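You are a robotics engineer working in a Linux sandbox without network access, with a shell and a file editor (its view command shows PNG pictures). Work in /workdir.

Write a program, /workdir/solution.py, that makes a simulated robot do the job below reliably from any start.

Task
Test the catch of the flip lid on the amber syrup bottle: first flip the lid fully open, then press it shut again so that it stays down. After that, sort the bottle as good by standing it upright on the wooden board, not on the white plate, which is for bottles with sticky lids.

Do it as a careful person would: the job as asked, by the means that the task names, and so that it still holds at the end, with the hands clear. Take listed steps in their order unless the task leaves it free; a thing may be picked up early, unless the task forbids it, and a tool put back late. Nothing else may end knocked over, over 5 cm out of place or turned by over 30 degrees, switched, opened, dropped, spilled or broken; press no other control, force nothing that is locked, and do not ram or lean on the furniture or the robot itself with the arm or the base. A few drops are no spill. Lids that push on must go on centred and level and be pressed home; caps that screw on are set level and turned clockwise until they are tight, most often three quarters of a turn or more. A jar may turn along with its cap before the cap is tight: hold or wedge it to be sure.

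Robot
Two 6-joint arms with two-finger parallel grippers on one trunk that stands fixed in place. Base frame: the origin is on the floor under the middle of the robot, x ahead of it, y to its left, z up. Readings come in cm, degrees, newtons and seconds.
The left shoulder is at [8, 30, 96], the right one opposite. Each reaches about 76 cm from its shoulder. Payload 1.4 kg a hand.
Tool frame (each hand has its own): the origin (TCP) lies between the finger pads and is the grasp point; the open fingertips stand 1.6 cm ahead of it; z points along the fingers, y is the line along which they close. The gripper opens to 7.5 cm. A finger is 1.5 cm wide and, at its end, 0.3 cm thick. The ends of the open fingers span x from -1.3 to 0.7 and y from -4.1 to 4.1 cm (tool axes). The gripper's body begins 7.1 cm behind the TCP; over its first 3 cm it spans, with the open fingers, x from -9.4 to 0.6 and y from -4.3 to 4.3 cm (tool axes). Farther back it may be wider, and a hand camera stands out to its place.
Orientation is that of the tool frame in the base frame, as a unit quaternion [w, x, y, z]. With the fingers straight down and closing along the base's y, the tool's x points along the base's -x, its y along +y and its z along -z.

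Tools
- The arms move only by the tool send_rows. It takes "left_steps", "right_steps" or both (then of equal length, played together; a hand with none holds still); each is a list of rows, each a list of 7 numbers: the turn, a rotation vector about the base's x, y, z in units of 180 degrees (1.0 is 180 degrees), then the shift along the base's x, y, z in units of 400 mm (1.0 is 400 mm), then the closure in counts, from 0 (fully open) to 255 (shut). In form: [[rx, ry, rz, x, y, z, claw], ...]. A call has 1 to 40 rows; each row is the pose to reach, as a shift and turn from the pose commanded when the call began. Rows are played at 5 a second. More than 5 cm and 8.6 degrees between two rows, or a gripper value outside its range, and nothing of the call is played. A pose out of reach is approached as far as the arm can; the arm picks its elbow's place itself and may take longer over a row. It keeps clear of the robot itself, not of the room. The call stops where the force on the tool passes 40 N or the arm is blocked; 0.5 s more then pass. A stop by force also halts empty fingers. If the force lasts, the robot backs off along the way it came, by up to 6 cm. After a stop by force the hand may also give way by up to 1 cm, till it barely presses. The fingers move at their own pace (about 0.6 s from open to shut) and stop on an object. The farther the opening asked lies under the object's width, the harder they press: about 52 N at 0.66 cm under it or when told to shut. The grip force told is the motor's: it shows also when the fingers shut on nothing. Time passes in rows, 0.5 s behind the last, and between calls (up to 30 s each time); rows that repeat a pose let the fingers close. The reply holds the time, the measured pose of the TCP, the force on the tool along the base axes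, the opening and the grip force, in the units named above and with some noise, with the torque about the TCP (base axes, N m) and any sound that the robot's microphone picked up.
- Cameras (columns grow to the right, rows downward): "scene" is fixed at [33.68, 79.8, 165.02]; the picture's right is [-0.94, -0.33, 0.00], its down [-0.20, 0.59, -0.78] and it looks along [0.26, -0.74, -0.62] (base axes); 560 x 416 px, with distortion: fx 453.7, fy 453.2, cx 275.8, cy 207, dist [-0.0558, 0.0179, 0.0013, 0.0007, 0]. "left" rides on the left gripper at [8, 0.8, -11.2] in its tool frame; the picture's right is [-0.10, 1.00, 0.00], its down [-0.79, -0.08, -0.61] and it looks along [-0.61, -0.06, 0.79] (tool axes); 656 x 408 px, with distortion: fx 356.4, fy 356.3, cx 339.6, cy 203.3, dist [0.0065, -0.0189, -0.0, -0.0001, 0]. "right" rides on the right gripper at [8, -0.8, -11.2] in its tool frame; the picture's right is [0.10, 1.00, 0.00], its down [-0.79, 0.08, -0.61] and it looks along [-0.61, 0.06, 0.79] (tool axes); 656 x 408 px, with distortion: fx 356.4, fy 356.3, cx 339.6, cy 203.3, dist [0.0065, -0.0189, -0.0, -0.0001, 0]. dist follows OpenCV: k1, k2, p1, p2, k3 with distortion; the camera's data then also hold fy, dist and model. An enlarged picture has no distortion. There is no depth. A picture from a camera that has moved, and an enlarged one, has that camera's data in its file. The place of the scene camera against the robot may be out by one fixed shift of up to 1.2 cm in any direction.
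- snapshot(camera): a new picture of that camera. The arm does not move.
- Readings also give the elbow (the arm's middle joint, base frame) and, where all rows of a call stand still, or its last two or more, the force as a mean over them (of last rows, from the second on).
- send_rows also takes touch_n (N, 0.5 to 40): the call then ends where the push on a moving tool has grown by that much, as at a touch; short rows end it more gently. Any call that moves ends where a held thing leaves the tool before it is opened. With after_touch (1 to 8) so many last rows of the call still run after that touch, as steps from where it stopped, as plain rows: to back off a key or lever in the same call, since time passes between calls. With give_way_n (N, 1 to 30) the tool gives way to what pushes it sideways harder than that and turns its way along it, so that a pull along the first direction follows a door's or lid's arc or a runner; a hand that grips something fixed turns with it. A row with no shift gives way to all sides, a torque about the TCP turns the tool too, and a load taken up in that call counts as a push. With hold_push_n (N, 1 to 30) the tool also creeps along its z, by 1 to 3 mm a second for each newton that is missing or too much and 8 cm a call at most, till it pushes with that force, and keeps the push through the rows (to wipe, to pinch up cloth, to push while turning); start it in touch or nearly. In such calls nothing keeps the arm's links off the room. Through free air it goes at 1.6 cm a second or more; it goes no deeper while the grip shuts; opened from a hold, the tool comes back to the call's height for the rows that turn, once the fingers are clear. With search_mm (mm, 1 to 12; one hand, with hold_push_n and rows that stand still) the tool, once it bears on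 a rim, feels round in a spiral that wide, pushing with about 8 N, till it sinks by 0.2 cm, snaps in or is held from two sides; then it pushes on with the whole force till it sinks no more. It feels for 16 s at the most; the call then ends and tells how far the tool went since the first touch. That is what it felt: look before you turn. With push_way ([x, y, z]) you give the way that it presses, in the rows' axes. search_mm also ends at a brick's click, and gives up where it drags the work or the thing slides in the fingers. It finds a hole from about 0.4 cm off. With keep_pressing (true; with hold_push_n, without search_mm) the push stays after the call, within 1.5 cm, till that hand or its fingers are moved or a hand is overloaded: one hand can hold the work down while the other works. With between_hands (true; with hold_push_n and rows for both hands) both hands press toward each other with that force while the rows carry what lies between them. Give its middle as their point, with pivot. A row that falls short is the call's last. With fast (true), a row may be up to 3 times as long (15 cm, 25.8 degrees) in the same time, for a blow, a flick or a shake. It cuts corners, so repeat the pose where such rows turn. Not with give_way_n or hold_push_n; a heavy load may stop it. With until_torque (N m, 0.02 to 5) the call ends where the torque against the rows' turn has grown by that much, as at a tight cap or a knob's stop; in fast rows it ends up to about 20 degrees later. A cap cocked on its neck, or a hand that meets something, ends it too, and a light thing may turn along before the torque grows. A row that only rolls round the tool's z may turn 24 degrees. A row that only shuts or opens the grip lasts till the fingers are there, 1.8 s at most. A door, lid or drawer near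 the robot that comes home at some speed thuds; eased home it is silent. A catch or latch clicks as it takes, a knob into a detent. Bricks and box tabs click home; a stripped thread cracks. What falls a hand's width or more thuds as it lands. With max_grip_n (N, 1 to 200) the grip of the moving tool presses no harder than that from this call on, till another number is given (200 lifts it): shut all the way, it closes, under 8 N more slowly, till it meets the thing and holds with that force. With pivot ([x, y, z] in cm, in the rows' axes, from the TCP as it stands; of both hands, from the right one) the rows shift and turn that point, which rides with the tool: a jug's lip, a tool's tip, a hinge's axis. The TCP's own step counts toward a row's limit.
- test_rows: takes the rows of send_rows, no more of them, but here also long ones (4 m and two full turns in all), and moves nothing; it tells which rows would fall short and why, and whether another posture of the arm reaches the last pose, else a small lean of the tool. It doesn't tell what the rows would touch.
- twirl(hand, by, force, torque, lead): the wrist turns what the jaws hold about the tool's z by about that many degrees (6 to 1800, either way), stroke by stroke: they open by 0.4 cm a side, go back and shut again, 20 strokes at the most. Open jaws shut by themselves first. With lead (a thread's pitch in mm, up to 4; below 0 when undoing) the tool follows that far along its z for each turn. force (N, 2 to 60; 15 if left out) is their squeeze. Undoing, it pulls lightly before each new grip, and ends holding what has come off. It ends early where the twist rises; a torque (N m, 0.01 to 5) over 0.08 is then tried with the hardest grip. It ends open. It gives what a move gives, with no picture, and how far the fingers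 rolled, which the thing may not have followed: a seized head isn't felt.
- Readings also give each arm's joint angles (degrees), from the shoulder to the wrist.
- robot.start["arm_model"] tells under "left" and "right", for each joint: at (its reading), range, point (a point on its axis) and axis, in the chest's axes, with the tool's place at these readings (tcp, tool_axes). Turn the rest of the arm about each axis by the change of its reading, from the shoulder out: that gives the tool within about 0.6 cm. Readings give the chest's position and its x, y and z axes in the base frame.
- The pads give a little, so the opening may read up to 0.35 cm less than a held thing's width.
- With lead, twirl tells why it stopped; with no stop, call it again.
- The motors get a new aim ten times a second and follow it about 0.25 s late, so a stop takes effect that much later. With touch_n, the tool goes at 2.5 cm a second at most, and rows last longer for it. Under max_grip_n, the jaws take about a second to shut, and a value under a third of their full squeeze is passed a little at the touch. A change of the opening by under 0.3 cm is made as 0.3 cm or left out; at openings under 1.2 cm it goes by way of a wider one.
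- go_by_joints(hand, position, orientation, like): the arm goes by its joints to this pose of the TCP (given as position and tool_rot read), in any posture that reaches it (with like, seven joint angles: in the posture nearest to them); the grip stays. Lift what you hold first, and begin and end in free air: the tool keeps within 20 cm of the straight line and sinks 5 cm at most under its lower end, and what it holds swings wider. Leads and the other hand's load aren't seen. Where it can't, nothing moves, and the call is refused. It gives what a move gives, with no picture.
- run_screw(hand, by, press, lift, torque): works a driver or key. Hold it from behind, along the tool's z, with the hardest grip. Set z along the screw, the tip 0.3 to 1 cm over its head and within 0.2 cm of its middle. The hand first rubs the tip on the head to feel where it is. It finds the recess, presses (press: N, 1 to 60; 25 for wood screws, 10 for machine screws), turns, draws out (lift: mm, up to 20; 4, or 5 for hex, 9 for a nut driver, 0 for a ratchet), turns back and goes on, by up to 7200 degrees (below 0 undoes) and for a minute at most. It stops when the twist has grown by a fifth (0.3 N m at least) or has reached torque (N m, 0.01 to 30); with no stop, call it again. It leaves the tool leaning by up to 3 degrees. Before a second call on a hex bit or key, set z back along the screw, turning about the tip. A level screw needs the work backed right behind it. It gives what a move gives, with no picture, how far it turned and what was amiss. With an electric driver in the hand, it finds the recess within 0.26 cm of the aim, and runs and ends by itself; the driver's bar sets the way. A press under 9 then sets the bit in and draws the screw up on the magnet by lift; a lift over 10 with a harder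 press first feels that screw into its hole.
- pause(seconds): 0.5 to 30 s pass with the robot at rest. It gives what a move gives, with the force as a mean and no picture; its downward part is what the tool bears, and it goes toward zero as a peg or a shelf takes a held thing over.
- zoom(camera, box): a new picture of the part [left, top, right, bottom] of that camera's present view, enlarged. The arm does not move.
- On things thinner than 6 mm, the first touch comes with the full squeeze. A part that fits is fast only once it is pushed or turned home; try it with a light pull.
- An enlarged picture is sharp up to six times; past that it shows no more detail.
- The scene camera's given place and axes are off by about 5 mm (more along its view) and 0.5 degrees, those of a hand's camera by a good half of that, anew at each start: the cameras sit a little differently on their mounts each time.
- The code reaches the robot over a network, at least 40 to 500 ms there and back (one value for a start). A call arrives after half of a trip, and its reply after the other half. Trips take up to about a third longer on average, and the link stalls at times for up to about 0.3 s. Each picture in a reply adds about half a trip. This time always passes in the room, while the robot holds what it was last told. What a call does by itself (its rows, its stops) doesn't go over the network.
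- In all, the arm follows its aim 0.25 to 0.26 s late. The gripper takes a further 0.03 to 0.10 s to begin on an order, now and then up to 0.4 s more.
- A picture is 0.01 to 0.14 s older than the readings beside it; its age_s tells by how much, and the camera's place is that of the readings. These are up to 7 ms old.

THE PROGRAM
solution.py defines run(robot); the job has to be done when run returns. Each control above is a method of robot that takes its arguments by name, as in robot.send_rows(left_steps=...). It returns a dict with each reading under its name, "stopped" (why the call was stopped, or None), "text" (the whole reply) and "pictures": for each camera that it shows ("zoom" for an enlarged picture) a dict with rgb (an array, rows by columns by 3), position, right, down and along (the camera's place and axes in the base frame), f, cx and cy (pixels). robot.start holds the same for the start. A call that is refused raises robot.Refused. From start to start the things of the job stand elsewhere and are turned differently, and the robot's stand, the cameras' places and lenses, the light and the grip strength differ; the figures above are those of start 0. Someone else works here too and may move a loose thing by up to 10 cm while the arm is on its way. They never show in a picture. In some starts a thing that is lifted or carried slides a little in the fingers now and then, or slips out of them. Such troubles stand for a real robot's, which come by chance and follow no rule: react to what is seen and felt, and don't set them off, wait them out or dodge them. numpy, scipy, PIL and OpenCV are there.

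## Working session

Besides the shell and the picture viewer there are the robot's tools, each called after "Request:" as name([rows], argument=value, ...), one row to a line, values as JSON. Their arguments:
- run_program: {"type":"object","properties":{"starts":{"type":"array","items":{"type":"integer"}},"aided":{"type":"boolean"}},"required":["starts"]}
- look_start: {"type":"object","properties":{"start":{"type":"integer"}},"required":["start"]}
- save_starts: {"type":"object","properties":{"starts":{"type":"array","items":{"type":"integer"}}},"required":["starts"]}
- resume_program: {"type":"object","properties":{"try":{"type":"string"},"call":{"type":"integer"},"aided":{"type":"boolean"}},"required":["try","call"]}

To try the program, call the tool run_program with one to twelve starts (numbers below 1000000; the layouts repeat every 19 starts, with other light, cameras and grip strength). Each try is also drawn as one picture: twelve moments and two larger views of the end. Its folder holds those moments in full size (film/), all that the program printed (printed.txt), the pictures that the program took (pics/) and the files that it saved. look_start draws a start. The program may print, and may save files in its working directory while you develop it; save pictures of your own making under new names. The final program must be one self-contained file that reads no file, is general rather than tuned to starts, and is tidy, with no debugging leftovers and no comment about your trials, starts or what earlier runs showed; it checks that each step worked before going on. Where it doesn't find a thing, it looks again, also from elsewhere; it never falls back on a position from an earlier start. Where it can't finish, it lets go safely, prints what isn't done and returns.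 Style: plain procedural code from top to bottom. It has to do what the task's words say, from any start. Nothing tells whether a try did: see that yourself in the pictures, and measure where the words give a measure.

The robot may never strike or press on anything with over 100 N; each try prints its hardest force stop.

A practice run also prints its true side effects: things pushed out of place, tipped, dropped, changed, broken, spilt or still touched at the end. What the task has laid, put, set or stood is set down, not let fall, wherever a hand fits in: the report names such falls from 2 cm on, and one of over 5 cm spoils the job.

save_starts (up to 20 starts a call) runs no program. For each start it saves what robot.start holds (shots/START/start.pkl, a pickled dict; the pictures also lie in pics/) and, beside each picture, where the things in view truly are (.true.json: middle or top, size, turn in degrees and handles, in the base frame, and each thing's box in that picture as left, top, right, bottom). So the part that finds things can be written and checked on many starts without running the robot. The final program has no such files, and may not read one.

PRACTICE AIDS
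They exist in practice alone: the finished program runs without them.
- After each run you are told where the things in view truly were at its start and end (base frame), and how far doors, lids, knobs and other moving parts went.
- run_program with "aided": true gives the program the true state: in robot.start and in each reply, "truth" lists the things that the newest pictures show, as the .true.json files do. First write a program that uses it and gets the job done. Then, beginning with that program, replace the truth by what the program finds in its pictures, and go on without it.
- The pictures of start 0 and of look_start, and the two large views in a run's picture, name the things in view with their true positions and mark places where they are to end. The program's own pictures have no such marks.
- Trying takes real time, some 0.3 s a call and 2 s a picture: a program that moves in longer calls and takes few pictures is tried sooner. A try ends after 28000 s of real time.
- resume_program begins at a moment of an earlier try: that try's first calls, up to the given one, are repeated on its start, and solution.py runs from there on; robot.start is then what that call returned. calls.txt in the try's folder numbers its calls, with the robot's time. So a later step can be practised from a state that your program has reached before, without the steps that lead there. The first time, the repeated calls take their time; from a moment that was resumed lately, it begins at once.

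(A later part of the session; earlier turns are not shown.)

```bash
cd /workdir/dev; cat p1_bottle.py p1b_flat.py dbg.py; cat sm.py sl.py; ls /workdir /workdir/tries 2>/dev/null | head -50
```

```text
# ---------------------------------------------------------------- seeing the bottle

def shell(profile):
    """Rings of surface points along a profile, with their normals."""
    profile = np.array(profile, float)
    rows = [profile[0]]
    for a, b in zip(profile[:-1], profile[1:]):
        n = int(max(1, np.ceil((b[0] - a[0]) / 0.25)))
        rows += [a + (b - a) * k / n for k in range(1, n + 1)]
    z, a, b, n = [v[:, None] for v in np.array(rows).T]
    t = np.radians(np.arange(0, 360, 5.0))
    r = (np.abs(np.cos(t)) ** n + np.abs(np.sin(t)) ** n) ** (-1 / n)
    points = np.stack([a * r * np.cos(t), b * r * np.sin(t), z + 0 * r], -1)
    normals = np.cross(np.roll(points, -1, 1) - np.roll(points, 1, 1), np.gradient(points, axis=0))
    return points, normals / np.linalg.norm(normals, axis=-1, keepdims=True)


def on_label(points, margin):
    x, y, z = np.moveaxis(points, -1, 0)
    hit = np.zeros(x.shape, bool)
    for side, left, right, bottom, top in LABELS:
        hit |= (y * side > 0) & (x > left - margin) & (x < right + margin) & (z > bottom - margin) & (z < top + margin)
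    return hit


def on_face(side, x, z):
    return np.stack([x, side * 2.28 * (1 - np.abs(x / 3.59) ** 2.55) ** (1 / 2.55), z], -1)


def face_normals(side, x):
    normals = side * np.cross(UP, on_face(side, x + 0.02, 0 * x) - on_face(side, x - 0.02, 0 * x))
    return normals / np.linalg.norm(normals, axis=-1, keepdims=True)


def label_borders():
    """Points on the borders of the two large white patches, the same a little inward, and their normals."""
    parts = []
    for side, left, right, bottom, top in (LABELS[0], LABELS[3]):
        spots = [(x, z, dx, 0) for x, dx in ((left, 0.05), (right, -0.05)) for z in np.arange(bottom + 0.3, top - 0.2, 0.15)]
        spots += [(x, z, 0, dz) for z, dz in ((bottom, 0.05), (top, -0.05)) for x in np.arange(left + 0.3, right - 0.2, 0.4)]
        x, z, dx, dz = np.array(spots).T
        parts.append([on_face(side, x, z), on_face(side, x + dx, z + dz), face_normals(side, x)])
    return np.concatenate(parts, axis=1)


BODY, LID, BORDERS = shell(BODY_PROFILE), shell(LID_PROFILE), label_borders()


def swung(points, angle):
    """Points of the lid when it is open by `angle` degrees."""
    return (points - HINGE) @ turn([-1, 0, 0], angle).T + HINGE


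def prepare(pic):
    """Adds to a picture how amber each pixel is, and where dark things such as the grippers are."""
    pic = dict(pic)
    c = cv2.GaussianBlur(pic["rgb"].astype(np.float32), (0, 0), 0.7) + 3.0
    green, blue = c[..., 1] / c[..., 0], c[..., 2] / c[..., 0]
    pic["amber"] = (np.clip((0.42 - blue) / 0.16, 0, 1) * np.clip((green - 0.42) / 0.08, 0, 1)
                    * np.clip((1.0 - green) / 0.1, 0, 1) * np.clip((c[..., 0] - 30) / 25, 0, 1))
    dark = ((c.max(-1) < 75) & (pic["amber"] < 0.5)).astype(np.uint8)
    pic["dark"] = cv2.morphologyEx(dark, cv2.MORPH_OPEN, np.ones((9, 9), np.uint8)).astype(np.float32)
    pic["evidence"] = (2 * pic["amber"] - 1) * (1 - pic["dark"])
    pic["planes"] = [cv2.GaussianBlur(np.sqrt(pic["rgb"][..., i] + 8.0), (0, 0), 0.6) for i in range(3)]
    return pic


def painted(pic, solids):
    mask = np.zeros(pic["amber"].shape, np.uint8)
    for solid in solids:
        pixels = np.round(project(pic, solid.reshape(-1, 3)) * 16).astype(np.int32)
        cv2.fillConvexPoly(mask, cv2.convexHull(pixels), 1, shift=4)
    return mask


def lid_solids(p, R, angle):
    return [] if angle is None else [swung(part, angle) @ R.T + p for part in (LID[0], TAB)]


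def silhouette(pic, p, R, angle):
    rings = BODY[0][:, ::2] @ R.T + p
    return painted(pic, [rings[i:i + 2] for i in range(len(rings) - 1)] + lid_solids(p, R, angle))


def rim(pic, points, normals, mask):
    """Which points of a shell lie on the silhouette's border, and the outward directions there."""
    view = points - pic["position"]
    facing = (normals * view).sum(-1) / np.linalg.norm(view, axis=-1)
    grazing = np.zeros(facing.shape, bool)
    for axis, shift in ((0, 1), (0, -1), (1, 1), (1, -1)):
        beside = np.roll(facing, shift, axis)
        flips = (facing * beside <= 0) & (np.abs(facing) <= np.abs(beside))
        if axis == 0:
            flips[min(shift, 0)] = False
        grazing |= flips
    pixels = project(pic, points[grazing])
    out = project(pic, points[grazing] + 0.05 * normals[grazing]) - pixels
    out /= np.linalg.norm(out, axis=1, keepdims=True) + 1e-9
    free = sample(mask.astype(np.float32), pixels + 2.2 * out, 1.0) < 0.5
    grazing[grazing] = free
    return grazing, out[free]


def edge_odds(pic, pixels, out, offsets, glint):
    """For offsets along each outward direction: how much the picture there looks like the amber's border."""
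    pad = 2 * (glint + 4)
    s = np.arange(offsets[0] - pad / 2, offsets[-1] + pad / 2 + 0.01, 0.5)
    line = pixels[:, None] + out[:, None] * s[:, None]
    amber = sample(pic["amber"], line, 0.0)
    colour = np.stack([sample(plane, line, 0.0) for plane in pic["planes"]], -1)
    hidden = sample(pic["dark"], line, 1.0)
    k = np.arange(pad, len(s) - pad)
    slope = np.linalg.norm(np.roll(colour, -2, 1) - np.roll(colour, 2, 1), axis=-1)
    crest = (slope[:, k] / (np.max([slope[:, k + i] for i in range(-4, 5)], 0) + 1e-6)) ** 8
    inside, outside = amber[:, k - 3] + amber[:, k - 6], amber[:, k + 4] + amber[:, k + 7]
    near = np.max([amber[:, k - i] for i in range(2, pad, 2)], 0)
    odds = crest * np.tanh(slope[:, k] / 1.2) * (1 - outside / 2) * (0.15 + 0.25 * inside + 0.35 * near)
    return odds * (1 - hidden[:, k + 6])


def expected(pic, p, R, angle):
    """The bottle as it should look: 1 where amber, -1 on the labels' white, -0.5 just around it."""
    mask = silhouette(pic, p, R, angle)
    width = 2 * max(3, int(0.6 * pic["f"] / np.linalg.norm(p + 9 * UP - pic["position"]))) + 1
    image = np.where(mask, 1.0, -0.5 * cv2.dilate(mask, np.ones((width, width), np.uint8))).astype(np.float32)
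    for side, left, right, bottom, top in LABELS:
        x = np.linspace(left, right, 25)
        low, high = (on_face(side, x, z + 0 * x) @ R.T + p for z in (bottom, top))
        facing = (face_normals(side, x) @ R.T * (pic["position"] - low)).sum(-1) > 0
        if facing.sum() > 1:
            border = project(pic, np.vstack([low[facing], high[facing][::-1]]))
            cv2.fillPoly(image, [np.round(border * 16).astype(np.int32)], -1.0 if top - bottom > 1 else 0.0, shift=4)
    return image


def likeness(pic, p, R, angle):
    """How well the picture shows the bottle so placed (1 at best), and what share of it is in sight."""
    image = expected(pic, p, R, angle)
    score = (image * pic["evidence"]).sum() / ((np.abs(image) * (1 - pic["dark"])).sum() + 1e-6)
    return score, 1 - sample(pic["dark"], project(pic, BODY[0][:, ::6] @ R.T + p), 1.0).mean()


def slide_onto(pic, p, R, angle, reach):
    """Shifts the model across the view, by up to `reach` cm, to where it matches the picture best."""
    image = expected(pic, p, R, angle)
    x, y, w, h = cv2.boundingRect((image != 0).astype(np.uint8))
    if w == 0:
        return p
    scale = pic["f"] / max((p + 9 * UP - pic["position"]) @ pic["along"], 8.0)
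    m = int(reach * scale) + 1
    match = cv2.matchTemplate(np.pad(pic["evidence"], m)[y:y + h + 2 * m, x:x + w + 2 * m], image[y:y + h, x:x + w], cv2.TM_CCORR)
    du, dv = np.array(cv2.minMaxLoc(match)[3]) - m
    return p + (du * pic["right"] + dv * pic["down"]) / scale


def model_edges(pic, p, R, angle):
    """The model's points that should show as edges, and their directions away from the amber."""
    mask = silhouette(pic, p, R, angle)
    chosen, out = rim(pic, BODY[0] @ R.T + p, BODY[1] @ R.T, mask)
    keep = ~on_label(BODY[0][chosen], 0.3) & ((BODY[0][chosen][:, 2] < 16.3) | (angle is not None))
    points, out = [BODY[0][chosen][keep]], [out[keep]]
    if angle is not None:
        lid = swung(LID[0], angle)
        chosen, lid_out = rim(pic, lid @ R.T + p, LID[1] @ (R @ turn([-1, 0, 0], angle)).T, mask)
        points.append(lid[chosen])
        out.append(lid_out)
    view = pic["position"] - (BORDERS[0] @ R.T + p)
    shown = (BORDERS[2] @ R.T * view).sum(-1) > 0.3 * np.linalg.norm(view, axis=-1)
    inward = project(pic, BORDERS[1][shown] @ R.T + p) - project(pic, BORDERS[0][shown] @ R.T + p)
    points.append(BORDERS[0][shown])
    out.append(inward / (np.linalg.norm(inward, axis=1, keepdims=True) + 1e-9))
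    return np.vstack(points), np.vstack(out)


def fit_bottle(pic, p, R, angle, reaches, prior):
    """Draws the model onto the picture's edges, from `reaches` cm off. With angle None the lid is left out."""
    for reach in reaches:
        if reach > 1:
            p, reach = slide_onto(pic, p, R, angle, reach), 0.8
        points, out = model_edges(pic, p, R, angle)
        if len(points) < 30:
            return None
        middle = p + 9 * R[:, 2]
        scale = pic["f"] / max((middle - pic["position"]) @ pic["along"], 8.0)
        offsets = np.arange(-1, 1.001, 0.5 / np.ceil(reach * scale + 2)) * np.ceil(reach * scale + 2)
        pixels = project(pic, points @ R.T + p)
        odds = edge_odds(pic, pixels, out, offsets, int(0.25 * scale))

        def placed(x):
            dR = spin(x[3:] / 10)
            return middle + dR @ (p - middle) + x[:3], dR @ R

        def shifts(x):
            q, S = placed(x)
            return np.r_[((project(pic, points @ S.T + q) - pixels) * out).sum(1), prior(q, S)]

        n, x, now = len(points), np.zeros(6), shifts(np.zeros(6))
        J = np.array([(shifts(0.01 * e) - now) / 0.01 for e in np.eye(6)]).T
        for blur in np.geomspace(max(reach * scale / 1.5, 0.8), max(reach * scale / 5, 0.8), 12):
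            at = now + J @ x
            pull = odds ** (1 + (blur > 3)) * np.exp(-0.5 * ((offsets - at[:n, None]) / blur) ** 2)
            support = pull.sum(1)
            weight = np.r_[support / (support + 0.4) / (2 + 0.5 * blur) ** 2, np.ones(len(now) - n)]
            miss = np.r_[pull @ offsets / (support + 1e-9), np.zeros(len(now) - n)] - at
            x = x + np.linalg.solve(J.T @ (J * weight[:, None]) + 0.05 * np.eye(6), J.T @ (weight * miss))
        p, R = placed(x)
    score, shown = likeness(pic, p, R, angle)
    in_sight = sample(pic["dark"], pixels + 3 * out, 1.0) < 0.5
    return {"p": p, "R": R, "score": score, "shown": shown, "edges": (support / (support + 0.4)) @ in_sight / (in_sight.sum() + 5)}


def amber_blobs(pic):
    mask = cv2.morphologyEx((pic["amber"] > 0.6).astype(np.uint8), cv2.MORPH_OPEN, np.ones((3, 3), np.uint8))
    count, labels, stats, _ = cv2.connectedComponentsWithStats(mask)
    largest = sorted(range(1, count), key=lambda i: -stats[i, 4])[:4]
    return [np.argwhere(labels == i)[:, ::-1].astype(float) for i in largest if stats[i, 4] >= 60]


def standing(pivot, foot_z, lean_deg, foot_cm):
    """Expects an upright bottle at a known height, seen by a camera that may be turned wrongly about `pivot`."""
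    def prior(p, R):
        foot = pivot + swing(R[:, 2], UP) @ (p - pivot)
        return np.r_[np.degrees(R[:2, 2]) / lean_deg, (foot[2] - foot_z) / foot_cm]
    return prior


def sound(fit):
    return bool(fit) and fit["score"] > 0.62 and fit["edges"] > 0.5


def search_bottle(pic, angle, prior):
    """Looks for the upright bottle anywhere in the picture."""
    best = None
    for blob in amber_blobs(pic):
        way = ray(pic, blob.mean(0))
        up = unit(project(pic, pic["position"] + 50 * way + UP) - project(pic, pic["position"] + 50 * way))
        height = blob @ up
        top = ray(pic, blob[height > height.max() - 0.08 * np.ptp(height)].mean(0))
        span = np.ptp(height) * (way @ pic["along"]) ** 1.5 / pic["f"]
        ranges = [(17.6 * np.hypot(*way[:2]) + 4.5 * abs(way[2])) / max(span, 1e-3)]
        if top[2] < -0.2:
            ranges.append((COUNTER_Z + 17.4 - pic["position"][2]) / top[2])
        for distance in ranges:
            p = pic["position"] + top * distance * (way[:2] @ way[:2] / (top[:2] @ top[:2]) if distance == ranges[0] else 1) ** 0.5 - 17.2 * UP
            if not (20 < p[0] < 100 and abs(p[1]) < 70 and abs(p[2] - COUNTER_Z) < 12):
                continue
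            for yaw in range(0, 360, 45):
                fit = fit_bottle(pic, p, turn(UP, yaw), angle, (3, 1.1, 0.3), prior)
                if fit and (best is None or fit["score"] * fit["shown"] ** 0.1 > best["score"] * best["shown"] ** 0.1):
                    best = fit
        if best and best["score"] > 0.65:
            break
    return best and fit_bottle(pic, best["p"], best["R"], angle, (0.4, 0.2), prior)


def lid_angle(pic, p, R):
    """By how many degrees the lid stands open on the bottle so placed."""
    evidence = pic["evidence"] * (1 - silhouette(pic, p, R, None))
    angles = np.arange(0, 151, 2.0)
    return angles[np.argmax([(evidence * painted(pic, lid_solids(p, R, angle))).sum() for angle in angles])]

# ---------------------------------------------------------------- seeing the counter, the board and the plate

def top_view(pic):
    """The picture laid out on GRID: where it shows the speckled counter, the wood and the white china."""
    points = np.dstack([GRID, np.full(GRID.shape[:2], COUNTER_Z + 0.65 * BOARD_HEIGHT)])
    colour = np.dstack([sample(pic["rgb"][..., i].astype(np.float32), project(pic, points)) for i in range(3)])
    seen = np.isfinite(colour[..., 0]) & ((points - pic["position"]) @ pic["along"] > 5)
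    colour = np.log(np.nan_to_num(colour) + 10)
    fine = cv2.GaussianBlur(colour[..., 1], (0, 0), 0.5) - cv2.medianBlur(colour[..., 1], 5)
    rough = cv2.medianBlur(cv2.blur(np.abs(fine), (3, 3)), 5)
    speckled, smooth = seen & (rough > 0.04), seen & (rough < 0.03)
    if speckled.any():
        colour = cv2.medianBlur(colour, 3) - np.median(colour[speckled], axis=0)
    light, red, blue = colour[..., 1], colour[..., 0] - colour[..., 1], colour[..., 2] - colour[..., 1]
    plain = (np.abs(cv2.blur(light, (7, 7))) < 0.45) & (np.abs(cv2.blur(blue, (5, 5))) < 0.15)
    return {"counter": cv2.morphologyEx((speckled & plain).astype(np.uint8), cv2.MORPH_OPEN, np.ones((5, 5), np.uint8)) > 0,
            "board": smooth & (np.abs(red - 0.1) < 0.055) & (np.abs(blue + 0.11) < 0.1) & (np.abs(light - 0.2) < 0.55),
            "plate": smooth & (red < -0.05) & (blue > 0.14) & (light > 0.3)}


def outside(flat, xy):
    """How far points lie outside the board's or the plate's outline; below zero within it."""
    d = np.abs((xy - flat["xy"]) @ turn(UP, flat["yaw"])[:2, :2])
    if flat["name"] == "plate":
        return np.linalg.norm(d, axis=-1) - PLATE_RADIUS
    d = d - BOARD_HALVES
    return np.linalg.norm(np.maximum(d, 0), axis=-1) + np.minimum(d.max(-1), 0)


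def find_flat(view, name):
    """The best place for the board's or the plate's outline in a top view, or None if too little of it shows."""
    thing, counter = view[name].astype(np.float32), view["counter"].astype(np.float32)
    line = np.arange(-22, 22.1, CELL)
    patch = np.stack(np.meshgrid(line, line, indexing="ij"), -1)
    best = None
    for yaw in range(0, 180 if name == "board" else 1, 4):
        gap = outside({"name": name, "xy": np.zeros(2), "yaw": yaw}, patch)
        inner, ring = (gap < 0).astype(np.float32), ((gap > 0.5) & (gap < 3.5)).astype(np.float32)
        match = cv2.filter2D(thing - counter, -1, inner - 0.6 * ring, borderType=cv2.BORDER_CONSTANT)
        at = np.unravel_index(np.argmax(match * (GRID[..., 0] > 38)), match.shape)
        if best is None or match[at] > best["match"]:
            best = {"name": name, "xy": GRID[at], "yaw": yaw, "match": match[at]}
    gap = outside(best, GRID)
    best["shown"] = thing[gap < 0].sum() / inner.sum()
    framed = counter[(gap > 0.5) & (gap < 3.5)].sum() / ring.sum()
    return best if best["shown"] > 0.25 and framed > 0.12 and counter[gap < -1.5].mean() < 0.12 else None


def front_edge(view):
    """The x at which the counter begins."""
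    share = view["counter"][:, np.abs(GRID[0, :, 1]) < 30].mean(1)
    return GRID[np.argmax(cv2.blur(share, (1, 9)).ravel() > 0.3 * np.percentile(share, 85)), 0, 0]


import pickle, traceback
np.set_printoptions(precision=2, suppress=True, linewidth=200)
LOG, MOVES, DEPTH, STATE, LINES = [], [], [0], {}, []
_print = print
def print(*a):
    LINES.append(" ".join(str(v) for v in a))
    if str(a[0]).startswith(("Trying", "Not done", "The lid", "While")): _print(*a)
def _truth(job):
    for t in job["reply"].get("truth", []): STATE[t["name"]] = t
    l, b = STATE.get("cane syrup bottle flip lid"), STATE.get("cane syrup bottle")
    return f"lid {l and l['now']} b {b and (b['centre'], b['yaw'], b['tilt'])}" if b else ""
def _short(x):
    if isinstance(x, dict) and "p" in x:
        return f"{x['p']} yaw {yaw_of(x):.0f} up {np.degrees(x['R'][:2, 2]).round(1)} " + " ".join(f"{k} {x[k]:.2f}" for k in ("score", "shown", "edges", "lid") if k in x)
    if isinstance(x, dict) and "xy" in x: return f"{x['name']} {x['xy']} {x['yaw']} {x['shown']:.2f}"
    if isinstance(x, tuple): return " ".join(_short(v) for v in x)
    return str(x)
def _wrap(name):
    f = globals()[name]
    def g(job, *a, **k):
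        print(" " * DEPTH[0] + f"> {name} t={job['reply']['time']}"); DEPTH[0] += 1
        try: out = f(job, *a, **k)
        finally: DEPTH[0] -= 1
        extra = ""
        if name in ("look", "look_close"): extra = f"lean {np.degrees(rotvec(job['lean'][a[0]]))}"
        if name == "survey": extra = f"{_short(job['board'])} {_short(job['plate'])} edge {job['edge']}"
        if out is not None: print(" " * DEPTH[0] + f"< {name}", _short(out), extra)
        return out
    globals()[name] = g
for _n in "survey plan_shift take look look_close check_way carry clear_of_edges feel_down set_down pop_lid swing_open swing_shut press_shut watch_board back_off place_on_board".split(): _wrap(_n)
_drive = drive
def drive(job, legs, **kw):
    try: _drive(job, legs, **kw)
    finally:
        r = job["reply"]; MOVES.append((list(legs[0]), dict(job["aim"]), {k: v for k, v in r.items() if k != "pictures"}))
        extra = [l for l in r["text"].split("\n") if not l.startswith(("left_", "right_", "time", "chest", "left joints", "right joints", "stops so far"))]
        for hand in legs[0]:
            p, R = read_pose(r, hand)
            print(" " * DEPTH[0] + f". {hand[0]} {p} lag {job['aim'][hand][0] - p} F {r[hand + '_ft_force']} g {r[hand + '_finger_gap']}", _truth(job), extra or "")
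_move = move
def move(job, hand, poses, *a, **k):
    _move(job, hand, poses, *a, **k)
    if traceback.extract_stack()[-2].name == "carry": print(" " * DEPTH[0] + "miss", poses[-1][0] - tool_pose(job, hand)[0], "to board %.1f" % outside(job["board"], poses[-1][0][:2]))
_picture = picture
def picture(job, camera):
    pic = _picture(job, camera)
    LOG.append({"camera": camera, "pic": {k: v for k, v in pic.items() if k not in ("amber", "dark", "planes", "evidence")}, "fit": None, "lid": job["lid"],
                "reply": {k: v for k, v in job["reply"].items() if k != "pictures"}, "who": traceback.extract_stack()[-2].name})
    print(" " * DEPTH[0] + f"picture {len(LOG) - 1} {camera}")
    return pic
_fit_bottle = fit_bottle
def fit_bottle(pic, p, R, *a):
    fit = _fit_bottle(pic, p, R, *a)
    LOG[-1]["fit"] = fit; LOG[-1].setdefault("guess", (p, R))
    return fit
_run = run
def run(robot):
    try: _run(robot)
    finally:
        open("dbg.txt", "w").write("\n".join(LINES) + "\n")
        pickle.dump(LOG, open("log.pkl", "wb")); pickle.dump((robot.start["arm_model"], robot.start["chest position"], MOVES), open("moves.pkl", "wb"))
import sys,re,glob
for d in sorted(sum([glob.glob(f'/workdir/runs/{a}*') for a in sys.argv[1:]],[])):
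    out=[];cur='';lid='?';n=0;tilt=0
    for l in open(d+'/dbg.txt'):
        m=re.search(r'lid ([-\d.]+) b \(\[([^\]]*)\], ([-\d.]+), (\d+)',l)
        if m: lid=m.group(1); tilt=max(tilt,int(m.group(4)))
        if re.match(r' *\. r',l): n+=1
        if 'heard' in l: out.append('['+re.search(r"heard: ([^']*)",l).group(1)+']')
        m=re.match(r' *> (\w+)',l)
        if m:
            name=m.group(1)
            if cur in ('pop_lid','swing_open','swing_shut','press_shut'): out.append(f'{cur}#{n}->{lid}')
            if cur in ('set_down',): out.append(f'set(t{tilt})'); tilt=0
            cur=name;n=0
        m=re.match(r' *< plan_shift (\w+) .*heading.: (\d+)',l)
        if m: out.append(m.group(1)[0]+m.group(2))
        m=re.match(r'< look_close .*score ([\d.]+) shown ([\d.]+) edges ([\d.]+) lid ([\d.]+)',l)
        if m: out.append(f'(see {float(m.group(4)):.0f} {m.group(1)}/{m.group(3)})')
        if l.startswith('Trying'): out.append('!'+l[14:50].strip()+'!')
    print(d.split('/')[-1],' '.join(out))
import sys,re,glob,numpy as np
for d in sorted(sum([glob.glob(f'/workdir/runs/{a}*') for a in sys.argv[1:]],[])):
    out=[];on=False;prev=None
    for l in open(d+'/dbg.txt'):
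        m=re.match(r' *\. (\w) \[([^\]]*)\].* g ([\d.]+) lid .* b \(\[([^\]]*)\], ([-\d.]+), (\d+)',l)
        if m:
            p=np.array(m.group(2).split(),float); b=np.array(eval(m.group(4)))
            if on and m.group(1)==hand: out.append(f"{b[2]-p[2]-z0:.1f}"+(f"/{m.group(6)}" if int(m.group(6))>3 else ""))
            prev=(m.group(1),b[2]-p[2])
        if re.match(r' *> carry',l) and not on: on=True; hand,z0=prev; out.append(f'| {hand}{"C" if z0<-4 else "B"}')
        if re.match(r' *> set_down',l): out.append('v')
        if re.match(r' *> (survey|look )',l) or (on and len(out)>1 and out[-2]=='v'): on=False
    print(d[-11:],' '.join(out))
/workdir:
dev
pics
runs
shots
solution.py
start0
w
```

Request:
run_program(starts=[14,7,24,36,47,46,34,48,49,50,51,52], aided=true)

```text
start 14: the program ran to its end; ended at 323 s after 184 calls; force stops 0; side effects: none; picture: runs/016_start14/film.png
truly, at the start (base frame, cm): cane syrup bottle flip lid middle [45.4, -20.5, 106.1], turned to -0.0 degrees (shut 0.0, open 150.0); cane syrup bottle middle [45.4, -20.5, 97.3], turned 79.0 degrees; cutting board middle [57.5, 16.5, 90.1], turned -128.0 degrees; side plate middle [48.3, -39.0, 90.0], turned 0.0 degrees; dish cabinet drawer middle [54.2, -2.5, 76.2], slid to 0.0 (shut 0.0, open 39.0)
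truly, at the end (base frame, cm): cane syrup bottle flip lid middle [60.1, 18.6, 108.3], turned to -0.0 degrees (shut 0.0, open 150.0); cane syrup bottle middle [60.2, 18.6, 99.5], turned -12.0 degrees; cutting board middle [57.5, 16.5, 90.1], turned -128.0 degrees; side plate middle [48.3, -39.0, 90.0], turned 0.0 degrees
truly, parts that move: cane syrup bottle flip lid turns from 0 (shut) to 150 (open) degrees: -0 at the start, -0 to 150 on the way, -0 at the end; dish cabinet drawer slides from 0 (shut) to 390 (open) mm: 0 at the start, 0 to 0 on the way, 0 at the end
Trying again: stopped in row 12 (left hand): the held thing left the tool; the commanded pose is now the measured one
The lid was flipped open and pressed shut, and the bottle stands on the board.

start 7: the program ran to its end; ended at 388 s after 228 calls; force stops 0; side effects: none; picture: runs/016_start7/film.png
truly, at the start (base frame, cm): cane syrup bottle flip lid middle [66.4, -10.0, 106.1], turned to -0.0 degrees (shut 0.0, open 150.0); cane syrup bottle middle [66.4, -10.0, 97.3], turned 88.0 degrees; cutting board middle [73.1, 15.3, 90.1], turned -39.0 degrees; dish cabinet drawer middle [54.2, 7.5, 76.2], slid to 0.0 (shut 0.0, open 39.0)
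truly, at the end (base frame, cm): cane syrup bottle flip lid middle [75.1, 15.5, 108.3], turned to -0.0 degrees (shut 0.0, open 150.0); cane syrup bottle middle [75.1, 15.5, 99.5], turned -14.0 degrees; cutting board middle [73.1, 15.3, 90.1], turned -39.0 degrees
truly, parts that move: cane syrup bottle flip lid turns from 0 (shut) to 150 (open) degrees: -0 at the start, -0 to 150 on the way, -0 at the end; dish cabinet drawer slides from 0 (shut) to 390 (open) mm: 0 at the start, 0 to 0 on the way, 0 at the end
Trying again: stopped in row 9 (right hand): the held thing left the tool; the commanded pose is now the measured one
Trying again: stopped in row 13 (right hand): the held thing left the tool; the commanded pose is now the measured one
Trying again: the bottle has slid in the fingers
The lid was flipped open and pressed shut, and the bottle stands on the board.

start 24: the program ran to its end; ended at 220 s after 131 calls; force stops 0; side effects: none; picture: runs/016_start24/film.png
truly, at the start (base frame, cm): cane syrup bottle flip lid middle [50.0, 1.3, 106.1], turned to -0.0 degrees (shut 0.0, open 150.0); cane syrup bottle middle [50.0, 1.3, 97.3], turned -99.0 degrees; cutting board middle [59.7, 24.8, 90.1], turned -79.0 degrees; side plate middle [65.0, -23.1, 90.0], turned 0.0 degrees; dish cabinet drawer middle [59.2, 2.5, 76.2], slid to 0.0 (shut 0.0, open 39.0)
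truly, at the end (base frame, cm): cane syrup bottle flip lid middle [60.1, 23.6, 108.3], turned to -0.0 degrees (shut 0.0, open 150.0); cane syrup bottle middle [60.1, 23.7, 99.5], turned -7.0 degrees; cutting board middle [59.7, 24.8, 90.1], turned -79.0 degrees; side plate middle [65.0, -23.1, 90.0], turned 0.0 degrees
truly, parts that move: cane syrup bottle flip lid turns from 0 (shut) to 150 (open) degrees: -0 at the start, -0 to 150 on the way, -0 at the end; dish cabinet drawer slides from 0 (shut) to 390 (open) mm: 0 at the start, 0 to 0 on the way, 0 at the end
The lid was flipped open and pressed shut, and the bottle stands on the board.

start 36: the program ran to its end; ended at 305 s after 179 calls; force stops 0; side effects: none; picture: runs/016_start36/film.png
truly, at the start (base frame, cm): cane syrup bottle flip lid middle [51.5, -16.3, 106.1], turned to -0.0 degrees (shut 0.0, open 150.0); cane syrup bottle middle [51.5, -16.3, 97.3], turned 125.0 degrees; cutting board middle [61.1, 12.3, 90.1], turned 15.0 degrees; side plate middle [60.0, -34.2, 90.0], turned 0.0 degrees; dish cabinet drawer middle [54.2, -2.5, 76.2], slid to 0.0 (shut 0.0, open 39.0)
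truly, at the end (base frame, cm): cane syrup bottle flip lid middle [59.5, 12.4, 108.3], turned to -0.0 degrees (shut 0.0, open 150.0); cane syrup bottle middle [59.5, 12.5, 99.5], turned -17.0 degrees; cutting board middle [61.1, 12.3, 90.1], turned 15.0 degrees; side plate middle [60.0, -34.2, 90.0], turned 0.0 degrees
truly, parts that move: cane syrup bottle flip lid turns from 0 (shut) to 150 (open) degrees: -0 at the start, -0 to 150 on the way, -0 at the end; dish cabinet drawer slides from 0 (shut) to 390 (open) mm: 0 at the start, 0 to 0 on the way, 0 at the end
The lid was flipped open and pressed shut, and the bottle stands on the board.

start 47: the program ran to its end; ended at 226 s after 138 calls; force stops 0; side effects: none; picture: runs/016_start47/film.png
truly, at the start (base frame, cm): cane syrup bottle flip lid middle [66.3, -0.1, 106.1], turned to -0.0 degrees (shut 0.0, open 150.0); cane syrup bottle middle [66.3, -0.1, 97.3], turned -29.0 degrees; cutting board middle [68.0, 25.8, 90.1], turned 64.0 degrees; side plate middle [60.0, -25.1, 90.0], turned 0.0 degrees; dish cabinet drawer middle [54.2, 7.5, 76.2], slid to 0.0 (shut 0.0, open 39.0)
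truly, at the end (base frame, cm): cane syrup bottle flip lid middle [67.5, 24.7, 108.3], turned to -0.0 degrees (shut 0.0, open 150.0); cane syrup bottle middle [67.5, 24.7, 99.5], turned -2.0 degrees; cutting board middle [68.0, 25.8, 90.1], turned 64.0 degrees; side plate middle [60.0, -25.1, 90.0], turned 0.0 degrees
truly, parts that move: cane syrup bottle flip lid turns from 0 (shut) to 150 (open) degrees: -0 at the start, -0 to 150 on the way, -0 at the end; dish cabinet drawer slides from 0 (shut) to 390 (open) mm: 0 at the start, 0 to 0 on the way, 0 at the end
The lid was flipped open and pressed shut, and the bottle stands on the board.

start 46: the program ran to its end; ended at 249 s after 156 calls; force stops 0; side effects: none; picture: runs/016_start46/film.png
truly, at the start (base frame, cm): cane syrup bottle flip lid middle [54.0, 5.2, 106.1], turned to -0.0 degrees (shut 0.0, open 150.0); cane syrup bottle middle [54.0, 5.2, 97.3], turned -48.0 degrees; cutting board middle [68.2, 35.1, 90.1], turned -1.0 degrees; side plate middle [60.0, -23.7, 90.0], turned 0.0 degrees; dish cabinet drawer middle [54.2, 2.5, 76.2], slid to 0.0 (shut 0.0, open 39.0)
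truly, at the end (base frame, cm): cane syrup bottle flip lid middle [68.5, 36.0, 108.3], turned to -0.0 degrees (shut 0.0, open 150.0); cane syrup bottle middle [68.5, 36.1, 99.5], turned 4.0 degrees; cutting board middle [68.2, 35.1, 90.1], turned -1.0 degrees; side plate middle [60.0, -23.7, 90.0], turned 0.0 degrees
truly, parts that move: cane syrup bottle flip lid turns from 0 (shut) to 150 (open) degrees: -0 at the start, -0 to 150 on the way, -0 at the end; dish cabinet drawer slides from 0 (shut) to 390 (open) mm: 0 at the start, 0 to 0 on the way, 0 at the end
Trying again: the bottle has slid in the fingers
The lid was flipped open and pressed shut, and the bottle stands on the board.

start 34: the program ran to its end; ended at 294 s after 174 calls; force stops 0; side effects: none; picture: runs/016_start34/film.png
truly, at the start (base frame, cm): cane syrup bottle flip lid middle [51.9, -8.2, 106.1], turned to -0.0 degrees (shut 0.0, open 150.0); cane syrup bottle middle [51.9, -8.2, 97.3], turned 84.0 degrees; cutting board middle [50.4, 16.1, 90.1], turned 120.0 degrees; side plate middle [48.2, -34.0, 90.0], turned 0.0 degrees; dish cabinet drawer middle [49.2, 2.5, 76.2], slid to 0.0 (shut 0.0, open 39.0)
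truly, at the end (base frame, cm): cane syrup bottle flip lid middle [51.2, 17.7, 108.3], turned to -0.0 degrees (shut 0.0, open 150.0); cane syrup bottle middle [51.2, 17.7, 99.5], turned -16.0 degrees; cutting board middle [50.4, 16.1, 90.1], turned 120.0 degrees; side plate middle [48.2, -34.0, 90.0], turned 0.0 degrees
truly, parts that move: cane syrup bottle flip lid turns from 0 (shut) to 150 (open) degrees: -0 at the start, -0 to 150 on the way, -0 at the end; dish cabinet drawer slides from 0 (shut) to 390 (open) mm: 0 at the start, 0 to 0 on the way, 0 at the end
Trying again: the bottle has slid in the fingers
The lid was flipped open and pressed shut, and the bottle stands on the board.

start 48: the program ran to its end; ended at 197 s after 128 calls; force stops 0; side effects: none; picture: runs/016_start48/film.png
truly, at the start (base frame, cm): cane syrup bottle flip lid middle [45.5, -2.6, 106.1], turned to -0.0 degrees (shut 0.0, open 150.0); cane syrup bottle middle [45.5, -2.6, 97.3], turned -20.0 degrees; cutting board middle [53.9, 22.4, 90.1], turned -58.0 degrees; side plate middle [60.0, -20.7, 90.0], turned 0.0 degrees; dish cabinet drawer middle [54.2, 2.5, 76.2], slid to 0.0 (shut 0.0, open 39.0)
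truly, at the end (base frame, cm): cane syrup bottle flip lid middle [52.4, 20.9, 108.3], turned to -0.0 degrees (shut 0.0, open 150.0); cane syrup bottle middle [52.4, 20.9, 99.5], turned -9.0 degrees; cutting board middle [53.9, 22.4, 90.1], turned -58.0 degrees; side plate middle [60.0, -20.7, 90.0], turned 0.0 degrees
truly, parts that move: cane syrup bottle flip lid turns from 0 (shut) to 150 (open) degrees: -0 at the start, -0 to 150 on the way, -0 at the end; dish cabinet drawer slides from 0 (shut) to 390 (open) mm: 0 at the start, 0 to 0 on the way, 0 at the end
The lid was flipped open and pressed shut, and the bottle stands on the board.

start 49: the program ran to its end; ended at 404 s after 199 calls; force stops 0; side effects: none; picture: runs/016_start49/film.png
truly, at the start (base frame, cm): cane syrup bottle flip lid middle [57.9, -20.5, 106.1], turned to -0.0 degrees (shut 0.0, open 150.0); cane syrup bottle middle [57.9, -20.5, 97.3], turned -49.0 degrees; cutting board middle [58.6, 7.6, 90.1], turned -85.0 degrees; side plate middle [55.3, -39.0, 90.0], turned 0.0 degrees; dish cabinet drawer middle [54.2, -2.5, 76.2], slid to 0.0 (shut 0.0, open 39.0)
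truly, at the end (base frame, cm): cane syrup bottle flip lid middle [60.1, 7.1, 108.3], turned to -0.0 degrees (shut 0.0, open 150.0); cane syrup bottle middle [60.1, 7.2, 99.5], turned -23.0 degrees; cutting board middle [58.6, 7.6, 90.1], turned -85.0 degrees; side plate middle [55.3, -39.0, 90.0], turned 0.0 degrees
truly, parts that move: cane syrup bottle flip lid turns from 0 (shut) to 150 (open) degrees: -0 at the start, -0 to 150 on the way, -0 at the end; dish cabinet drawer slides from 0 (shut) to 390 (open) mm: 0 at the start, 0 to 0 on the way, 0 at the end
Trying again: stopped in row 12 (right hand): the held thing left the tool; the commanded pose is now the measured one
Trying again: the bottle stands elsewhere now
Trying again: the bottle has slid in the fingers
The lid was flipped open and pressed shut, and the bottle stands on the board.

start 50: the program ran to its end; ended at 272 s after 158 calls; force stops 0; side effects: none; picture: runs/016_start50/film.png
truly, at the start (base frame, cm): cane syrup bottle flip lid middle [62.3, -13.5, 106.1], turned to -0.0 degrees (shut 0.0, open 150.0); cane syrup bottle middle [62.3, -13.5, 97.3], turned -31.0 degrees; cutting board middle [56.6, 24.5, 90.1], turned 107.0 degrees; side plate middle [55.0, -34.0, 90.0], turned 0.0 degrees; dish cabinet drawer middle [54.2, 2.5, 76.2], slid to 0.0 (shut 0.0, open 39.0)
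truly, at the end (base frame, cm): cane syrup bottle flip lid middle [55.1, 26.8, 108.3], turned to -0.0 degrees (shut 0.0, open 150.0); cane syrup bottle middle [55.1, 26.9, 99.5], turned -6.0 degrees; cutting board middle [56.6, 24.5, 90.1], turned 107.0 degrees; side plate middle [55.0, -34.0, 90.0], turned 0.0 degrees
truly, parts that move: cane syrup bottle flip lid turns from 0 (shut) to 150 (open) degrees: -0 at the start, -0 to 150 on the way, -0 at the end; dish cabinet drawer slides from 0 (shut) to 390 (open) mm: 0 at the start, 0 to 0 on the way, 0 at the end
Trying again: the bottle stands elsewhere now
Trying again: the bottle has slid in the fingers
The lid was flipped open and pressed shut, and the bottle stands on the board.

start 51: the program ran to its end; ended at 337 s after 169 calls; force stops 0; side effects: none; picture: runs/016_start51/film.png
truly, at the start (base frame, cm): cane syrup bottle flip lid middle [59.2, -3.2, 106.1], turned to -0.0 degrees (shut 0.0, open 150.0); cane syrup bottle middle [59.2, -3.2, 97.3], turned 50.0 degrees; cutting board middle [55.7, 24.4, 90.1], turned -68.0 degrees; side plate middle [60.0, -29.2, 90.0], turned 0.0 degrees; dish cabinet drawer middle [54.2, -2.5, 76.2], slid to 0.0 (shut 0.0, open 39.0)
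truly, at the end (base frame, cm): cane syrup bottle flip lid middle [55.4, 24.8, 108.3], turned to -0.0 degrees (shut 0.0, open 150.0); cane syrup bottle middle [55.4, 24.9, 99.5], turned -9.0 degrees; cutting board middle [55.7, 24.4, 90.1], turned -68.0 degrees; side plate middle [60.0, -29.2, 90.0], turned 0.0 degrees
truly, parts that move: cane syrup bottle flip lid turns from 0 (shut) to 150 (open) degrees: -0 at the start, -0 to 150 on the way, -0 at the end; dish cabinet drawer slides from 0 (shut) to 390 (open) mm: 0 at the start, 0 to 0 on the way, 0 at the end
The lid was flipped open and pressed shut, and the bottle stands on the board.

start 52: the program ran to its end; ended at 313 s after 172 calls; force stops 0; side effects: none; picture: runs/016_start52/film.png
truly, at the start (base frame, cm): cane syrup bottle flip lid middle [45.4, -20.5, 106.1], turned to -0.0 degrees (shut 0.0, open 150.0); cane syrup bottle middle [45.4, -20.5, 97.3], turned 79.0 degrees; cutting board middle [57.5, 16.5, 90.1], turned -128.0 degrees; side plate middle [48.3, -39.0, 90.0], turned 0.0 degrees; dish cabinet drawer middle [54.2, -2.5, 76.2], slid to 0.0 (shut 0.0, open 39.0)
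truly, at the end (base frame, cm): cane syrup bottle flip lid middle [57.6, 16.9, 108.3], turned to -0.0 degrees (shut 0.0, open 150.0); cane syrup bottle middle [57.6, 17.0, 99.5], turned -18.0 degrees; cutting board middle [57.5, 16.5, 90.1], turned -128.0 degrees; side plate middle [48.3, -39.0, 90.0], turned 0.0 degrees
truly, parts that move: cane syrup bottle flip lid turns from 0 (shut) to 150 (open) degrees: -0 at the start, -0 to 150 on the way, -0 at the end; dish cabinet drawer slides from 0 (shut) to 390 (open) mm: 0 at the start, 0 to 0 on the way, 0 at the end
The lid was flipped open and pressed shut, and the bottle stands on the board.
```

```bash
cd /workdir/dev; python3 sm.py 016; python3 sl.py 016; ls /workdir/runs | tail -14
```

```text
016_start14 r270 set(t5) l118 set(t8) l76 !stopped in row 12 (left hand): the h! r104 set(t3) (see 0 0.84/0.69) (see 0 0.93/0.64) (see 0 0.87/0.65) pop_lid#14->89.8 (see 74 0.88/0.67) swing_open#10->150.0 (see 148 0.93/0.70) swing_shut#5->5.0 [click] press_shut#10->-0.0 (see 0 0.92/0.70) set(t6)
016_start24 r90 set(t1) (see 0 0.86/0.69) (see 0 0.93/0.68) (see 0 0.86/0.69) pop_lid#16->104.9 (see 0 0.88/0.66) swing_open#10->150.0 (see 146 0.92/0.70) swing_shut#5->5.0 [click] press_shut#11->-0.0 (see 0 0.91/0.69) set(t2)
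016_start34 l270 set(t6) l0 set(t3) (see 0 0.89/0.73) (see 0 0.93/0.67) (see 0 0.89/0.72) pop_lid#13->65.1 (see 66 0.88/0.69) swing_open#10->150.0 (see 146 0.92/0.67) swing_shut#5->4.3 [click] press_shut#8->-0.0 (see 0 0.92/0.67) !the bottle has slid in the fingers! set(t4)
016_start36 l180 set(t2) r180 set(t2) l76 set(t3) (see 0 0.83/0.70) (see 0 0.90/0.65) (see 0 0.86/0.71) pop_lid#14->48.3 (see 58 0.85/0.69) swing_open#10->150.0 (see 144 0.89/0.68) swing_shut#6->5.0 [click] press_shut#10->-0.0 (see 0 0.90/0.68) set(t2)
016_start46 l0 !the bottle has slid in the fingers! r90 set(t4) (see 0 0.85/0.71) (see 0 0.89/0.61) (see 0 0.82/0.68) pop_lid#14->67.7 (see 72 0.81/0.65) swing_open#10->150.0 (see 146 0.88/0.51) swing_shut#6->4.5 [click] press_shut#9->-0.0 (see 0 0.88/0.56) set(t3)
016_start47 l0 set(t5) (see 0 0.81/0.66) (see 0 0.92/0.62) (see 0 0.81/0.66) pop_lid#16->98.7 (see 146 0.83/0.67) swing_open#11->150.0 (see 144 0.89/0.62) swing_shut#5->4.8 [click] press_shut#11->-0.0 (see 0 0.91/0.76) set(t5)
016_start48 l0 set(t5) (see 0 0.81/0.66) (see 0 0.89/0.72) (see 0 0.78/0.65) pop_lid#13->82.6 (see 68 0.78/0.62) swing_open#9->150.0 (see 148 0.87/0.59) swing_shut#7->5.1 [click] press_shut#10->-0.0 (see 0 0.88/0.63) set(t3)
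016_start49 r90 !stopped in row 12 (right hand): the! r76 set(t3) !the bottle stands elsewhere now! r90 set(t1) l0 !the bottle has slid in the fingers! (see 0 0.83/0.66) (see 0 0.94/0.70) (see 0 0.84/0.69) pop_lid#16->76.9 (see 72 0.83/0.66) swing_open#10->150.0 (see 148 0.92/0.69) swing_shut#6->5.2 [click] press_shut#11->-0.0 (see 0 0.93/0.70) set(t6)
016_start50 l0 !the bottle stands elsewhere now! r90 set(t2) (see 0 0.83/0.65) (see 0 0.91/0.70) (see 0 0.82/0.62) pop_lid#17->113.6 (see 0 0.79/0.60) swing_open#10->150.0 (see 146 0.89/0.58) swing_shut#5->5.2 [click] press_shut#14->-0.0 (see 0 0.90/0.62) !the bottle has slid in the fingers! set(t3)
016_start51 r0 set(t3) l0 set(t5) (see 0 0.81/0.64) (see 0 0.90/0.63) (see 0 0.79/0.63) pop_lid#15->122.6 (see 0 0.83/0.62) swing_open#10->150.0 (see 146 0.88/0.63) swing_shut#5->5.0 [click] press_shut#12->-0.0 (see 0 0.89/0.61) set(t5)
016_start52 r270 set(t5) r180 set(t5) r90 set(t2) (see 0 0.89/0.71) (see 0 0.93/0.69) (see 0 0.88/0.71) pop_lid#14->76.6 (see 84 0.88/0.69) swing_open#10->150.0 (see 148 0.91/0.70) swing_shut#6->5.1 [click] press_shut#11->-0.0 (see 0 0.91/0.71) set(t5)
016_start7 r256 !stopped in row 9 (right hand): the h! r270 !stopped in row 13 (right hand): the! r256 set(t3) r180 !the bottle has slid in the fingers! l104 set(t5) r90 set(t1) (see 0 0.82/0.66) (see 0 0.93/0.66) (see 0 0.85/0.66) pop_lid#17->101.7 (see 150 0.81/0.64) swing_open#9->150.0 (see 146 0.91/0.67) swing_shut#5->5.2 [click] press_shut#12->-0.0 (see 0 0.90/0.61) set(t3)
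016_start14 | rC -0.0 -0.1 -0.1/4 -0.3/5 v -0.2/5 | lC -0.3 -1.0 -0.9 -0.9/4 -0.3/8 v -0.1/8 | lC -7.8 -8.9 -6.1 -6.2 -2.9 | rC -0.2 0.0 -0.0 v 0.3 | lB -0.2 -0.4 -0.4 -0.6 -0.7 -1.2 -1.5 -1.4 -1.5 v -1.1/6
016_start24 | rC -0.2 -0.1 -0.4 -0.4 -0.5 v -0.1 | lB -0.2 -0.2 -0.2 -0.1 -0.1 -0.2 -0.1 -0.0 -0.1 0.0 0.0 v 0.2
016_start34 | lC -0.2 -0.3 -0.5 -0.5 -0.5/4 -0.2/6 v 0.0/6 | lB -0.2 -0.8 -0.7 -0.7 -0.4 v -0.2 | lB -6.0 -5.9 -5.9/4 -6.0 -6.1 -7.0 -13.0 -10.5 | lB -0.2 -0.2 -0.1 -0.7 -0.6 -0.5 -1.1 -1.2 v -0.8
016_start36 | lB -0.2 -0.2 -0.2 -0.3 -0.5 -0.4 v -0.2 | rB -0.1 -0.0 0.0 0.2 v 0.4 | lC -0.3 -0.3 -0.2 -0.1 v 0.0 | lB -0.2 -0.1 -0.1 -0.0 -0.1 -0.0 0.0 0.0 -0.0 0.1 0.1 0.1 v 0.4
016_start46 | lB -0.2 -0.1 -3.4 -3.3/4 -3.3/4 -3.2 -3.3 -4.1 -15.1 -12.1 | rC -0.2 -0.3 -0.2 -0.3 -0.2 -0.1 -0.0 v 0.3 | lB -0.2 -0.1 -0.2 -0.1 -0.1 -0.0 -0.0 0.0 -0.5 -0.6 -0.5 -0.6 -0.5 v -0.3
016_start47 | lB -0.3 -0.3 -0.3 -0.3 -0.2 -0.2 -0.2 -0.1 -0.2 0.0 -0.0/4 v 0.2/5 | lB -0.2 -0.2 -0.1 -0.1 -0.1 -0.0 -0.0 -0.1 -0.1/4 -0.1/5 -0.2 v 0.1/5
016_start48 | lB -0.1 -0.2 -0.2 -0.2/5 v -0.0/5 | lB -0.1 -0.1 -0.2 -0.2 -0.2 -0.2 -0.2 -0.3 -0.3 v 0.0
016_start49 | rC -8.2 -9.6 -8.0 -8.0 -5.1 | rC -0.1 -0.3 -0.3 -0.3 -0.2 v 0.0 | rC -0.2 -0.2 -0.2 v 0.1 | lB -2.9/5 -4.7/5 -4.5/6 -4.6/6 -4.5/5 -4.6 -5.0 -13.5 -11.2 | lB -0.2 -0.3 -0.2 -0.2 -0.1 -0.0 -0.4 -0.3 -0.3 -0.2 -0.1 v 0.2
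016_start50 | rC -0.1 -0.1 -0.2 -0.2 -0.3 -0.3 -0.2 v 0.0 | lB -4.8 -4.7 -4.7 -4.7 -4.8 -6.0 -15.2 -12.3 | lB -0.2 -0.2 -0.6 -0.5 -0.5 -0.5 -0.4 -0.4 -0.3 -0.3 v -0.1
016_start51 | rB -0.2 -0.2 -0.2 -0.3 -0.2 -0.1 0.2 v 0.4 | lB -0.2 -0.1 -0.2 -0.2 -0.0/4 0.4/5 v 0.5/5 | lB -0.2 -0.2 -0.2 -0.3 -0.2 -0.3 -0.3 -0.3 -0.3/4 -0.4/4 -0.4/4 -0.4/5 v -0.1/4
016_start52 | rC -0.1 -0.1 -0.2/4 -0.2/5 v -0.2/5 | rB -0.0 0.0 0.0 -0.0/4 -0.3/5 v -0.3/4 | rC -0.1 -0.0 v 0.2 | lB -0.2 -0.2 -0.4 -0.4 -0.5 -0.5 -0.7 -0.7 -0.6/4 -0.7/4 v -0.4/5
/016_start7 | rC -5.6 -6.3 -7.6 -7.7 -5.3 | rC -6.5 -7.0 -7.6 -7.9 -5.6 | rC -0.2 -0.1 -0.1 -0.2 -0.3 -0.2 -0.2 -0.2 -0.1 -0.0 -0.0 v 0.2 | rB -3.8/5 -3.7/4 -3.8/4 -3.8 -3.9 -5.5 -14.2 -11.2 | lC -0.2 -0.2 -0.5 -0.4 -0.6/4 -0.1/4 v 0.1/4 | rC -0.1 -0.2 v -0.0 | lB -0.2 -0.2 -0.7 -0.8 -0.8 -0.9 -0.8 -0.8 -0.8 v -0.5
015_start47
015_start7
016_start14
016_start24
016_start34
016_start36
016_start46
016_start47
016_start48
016_start49
016_start50
016_start51
016_start52
016_start7
```

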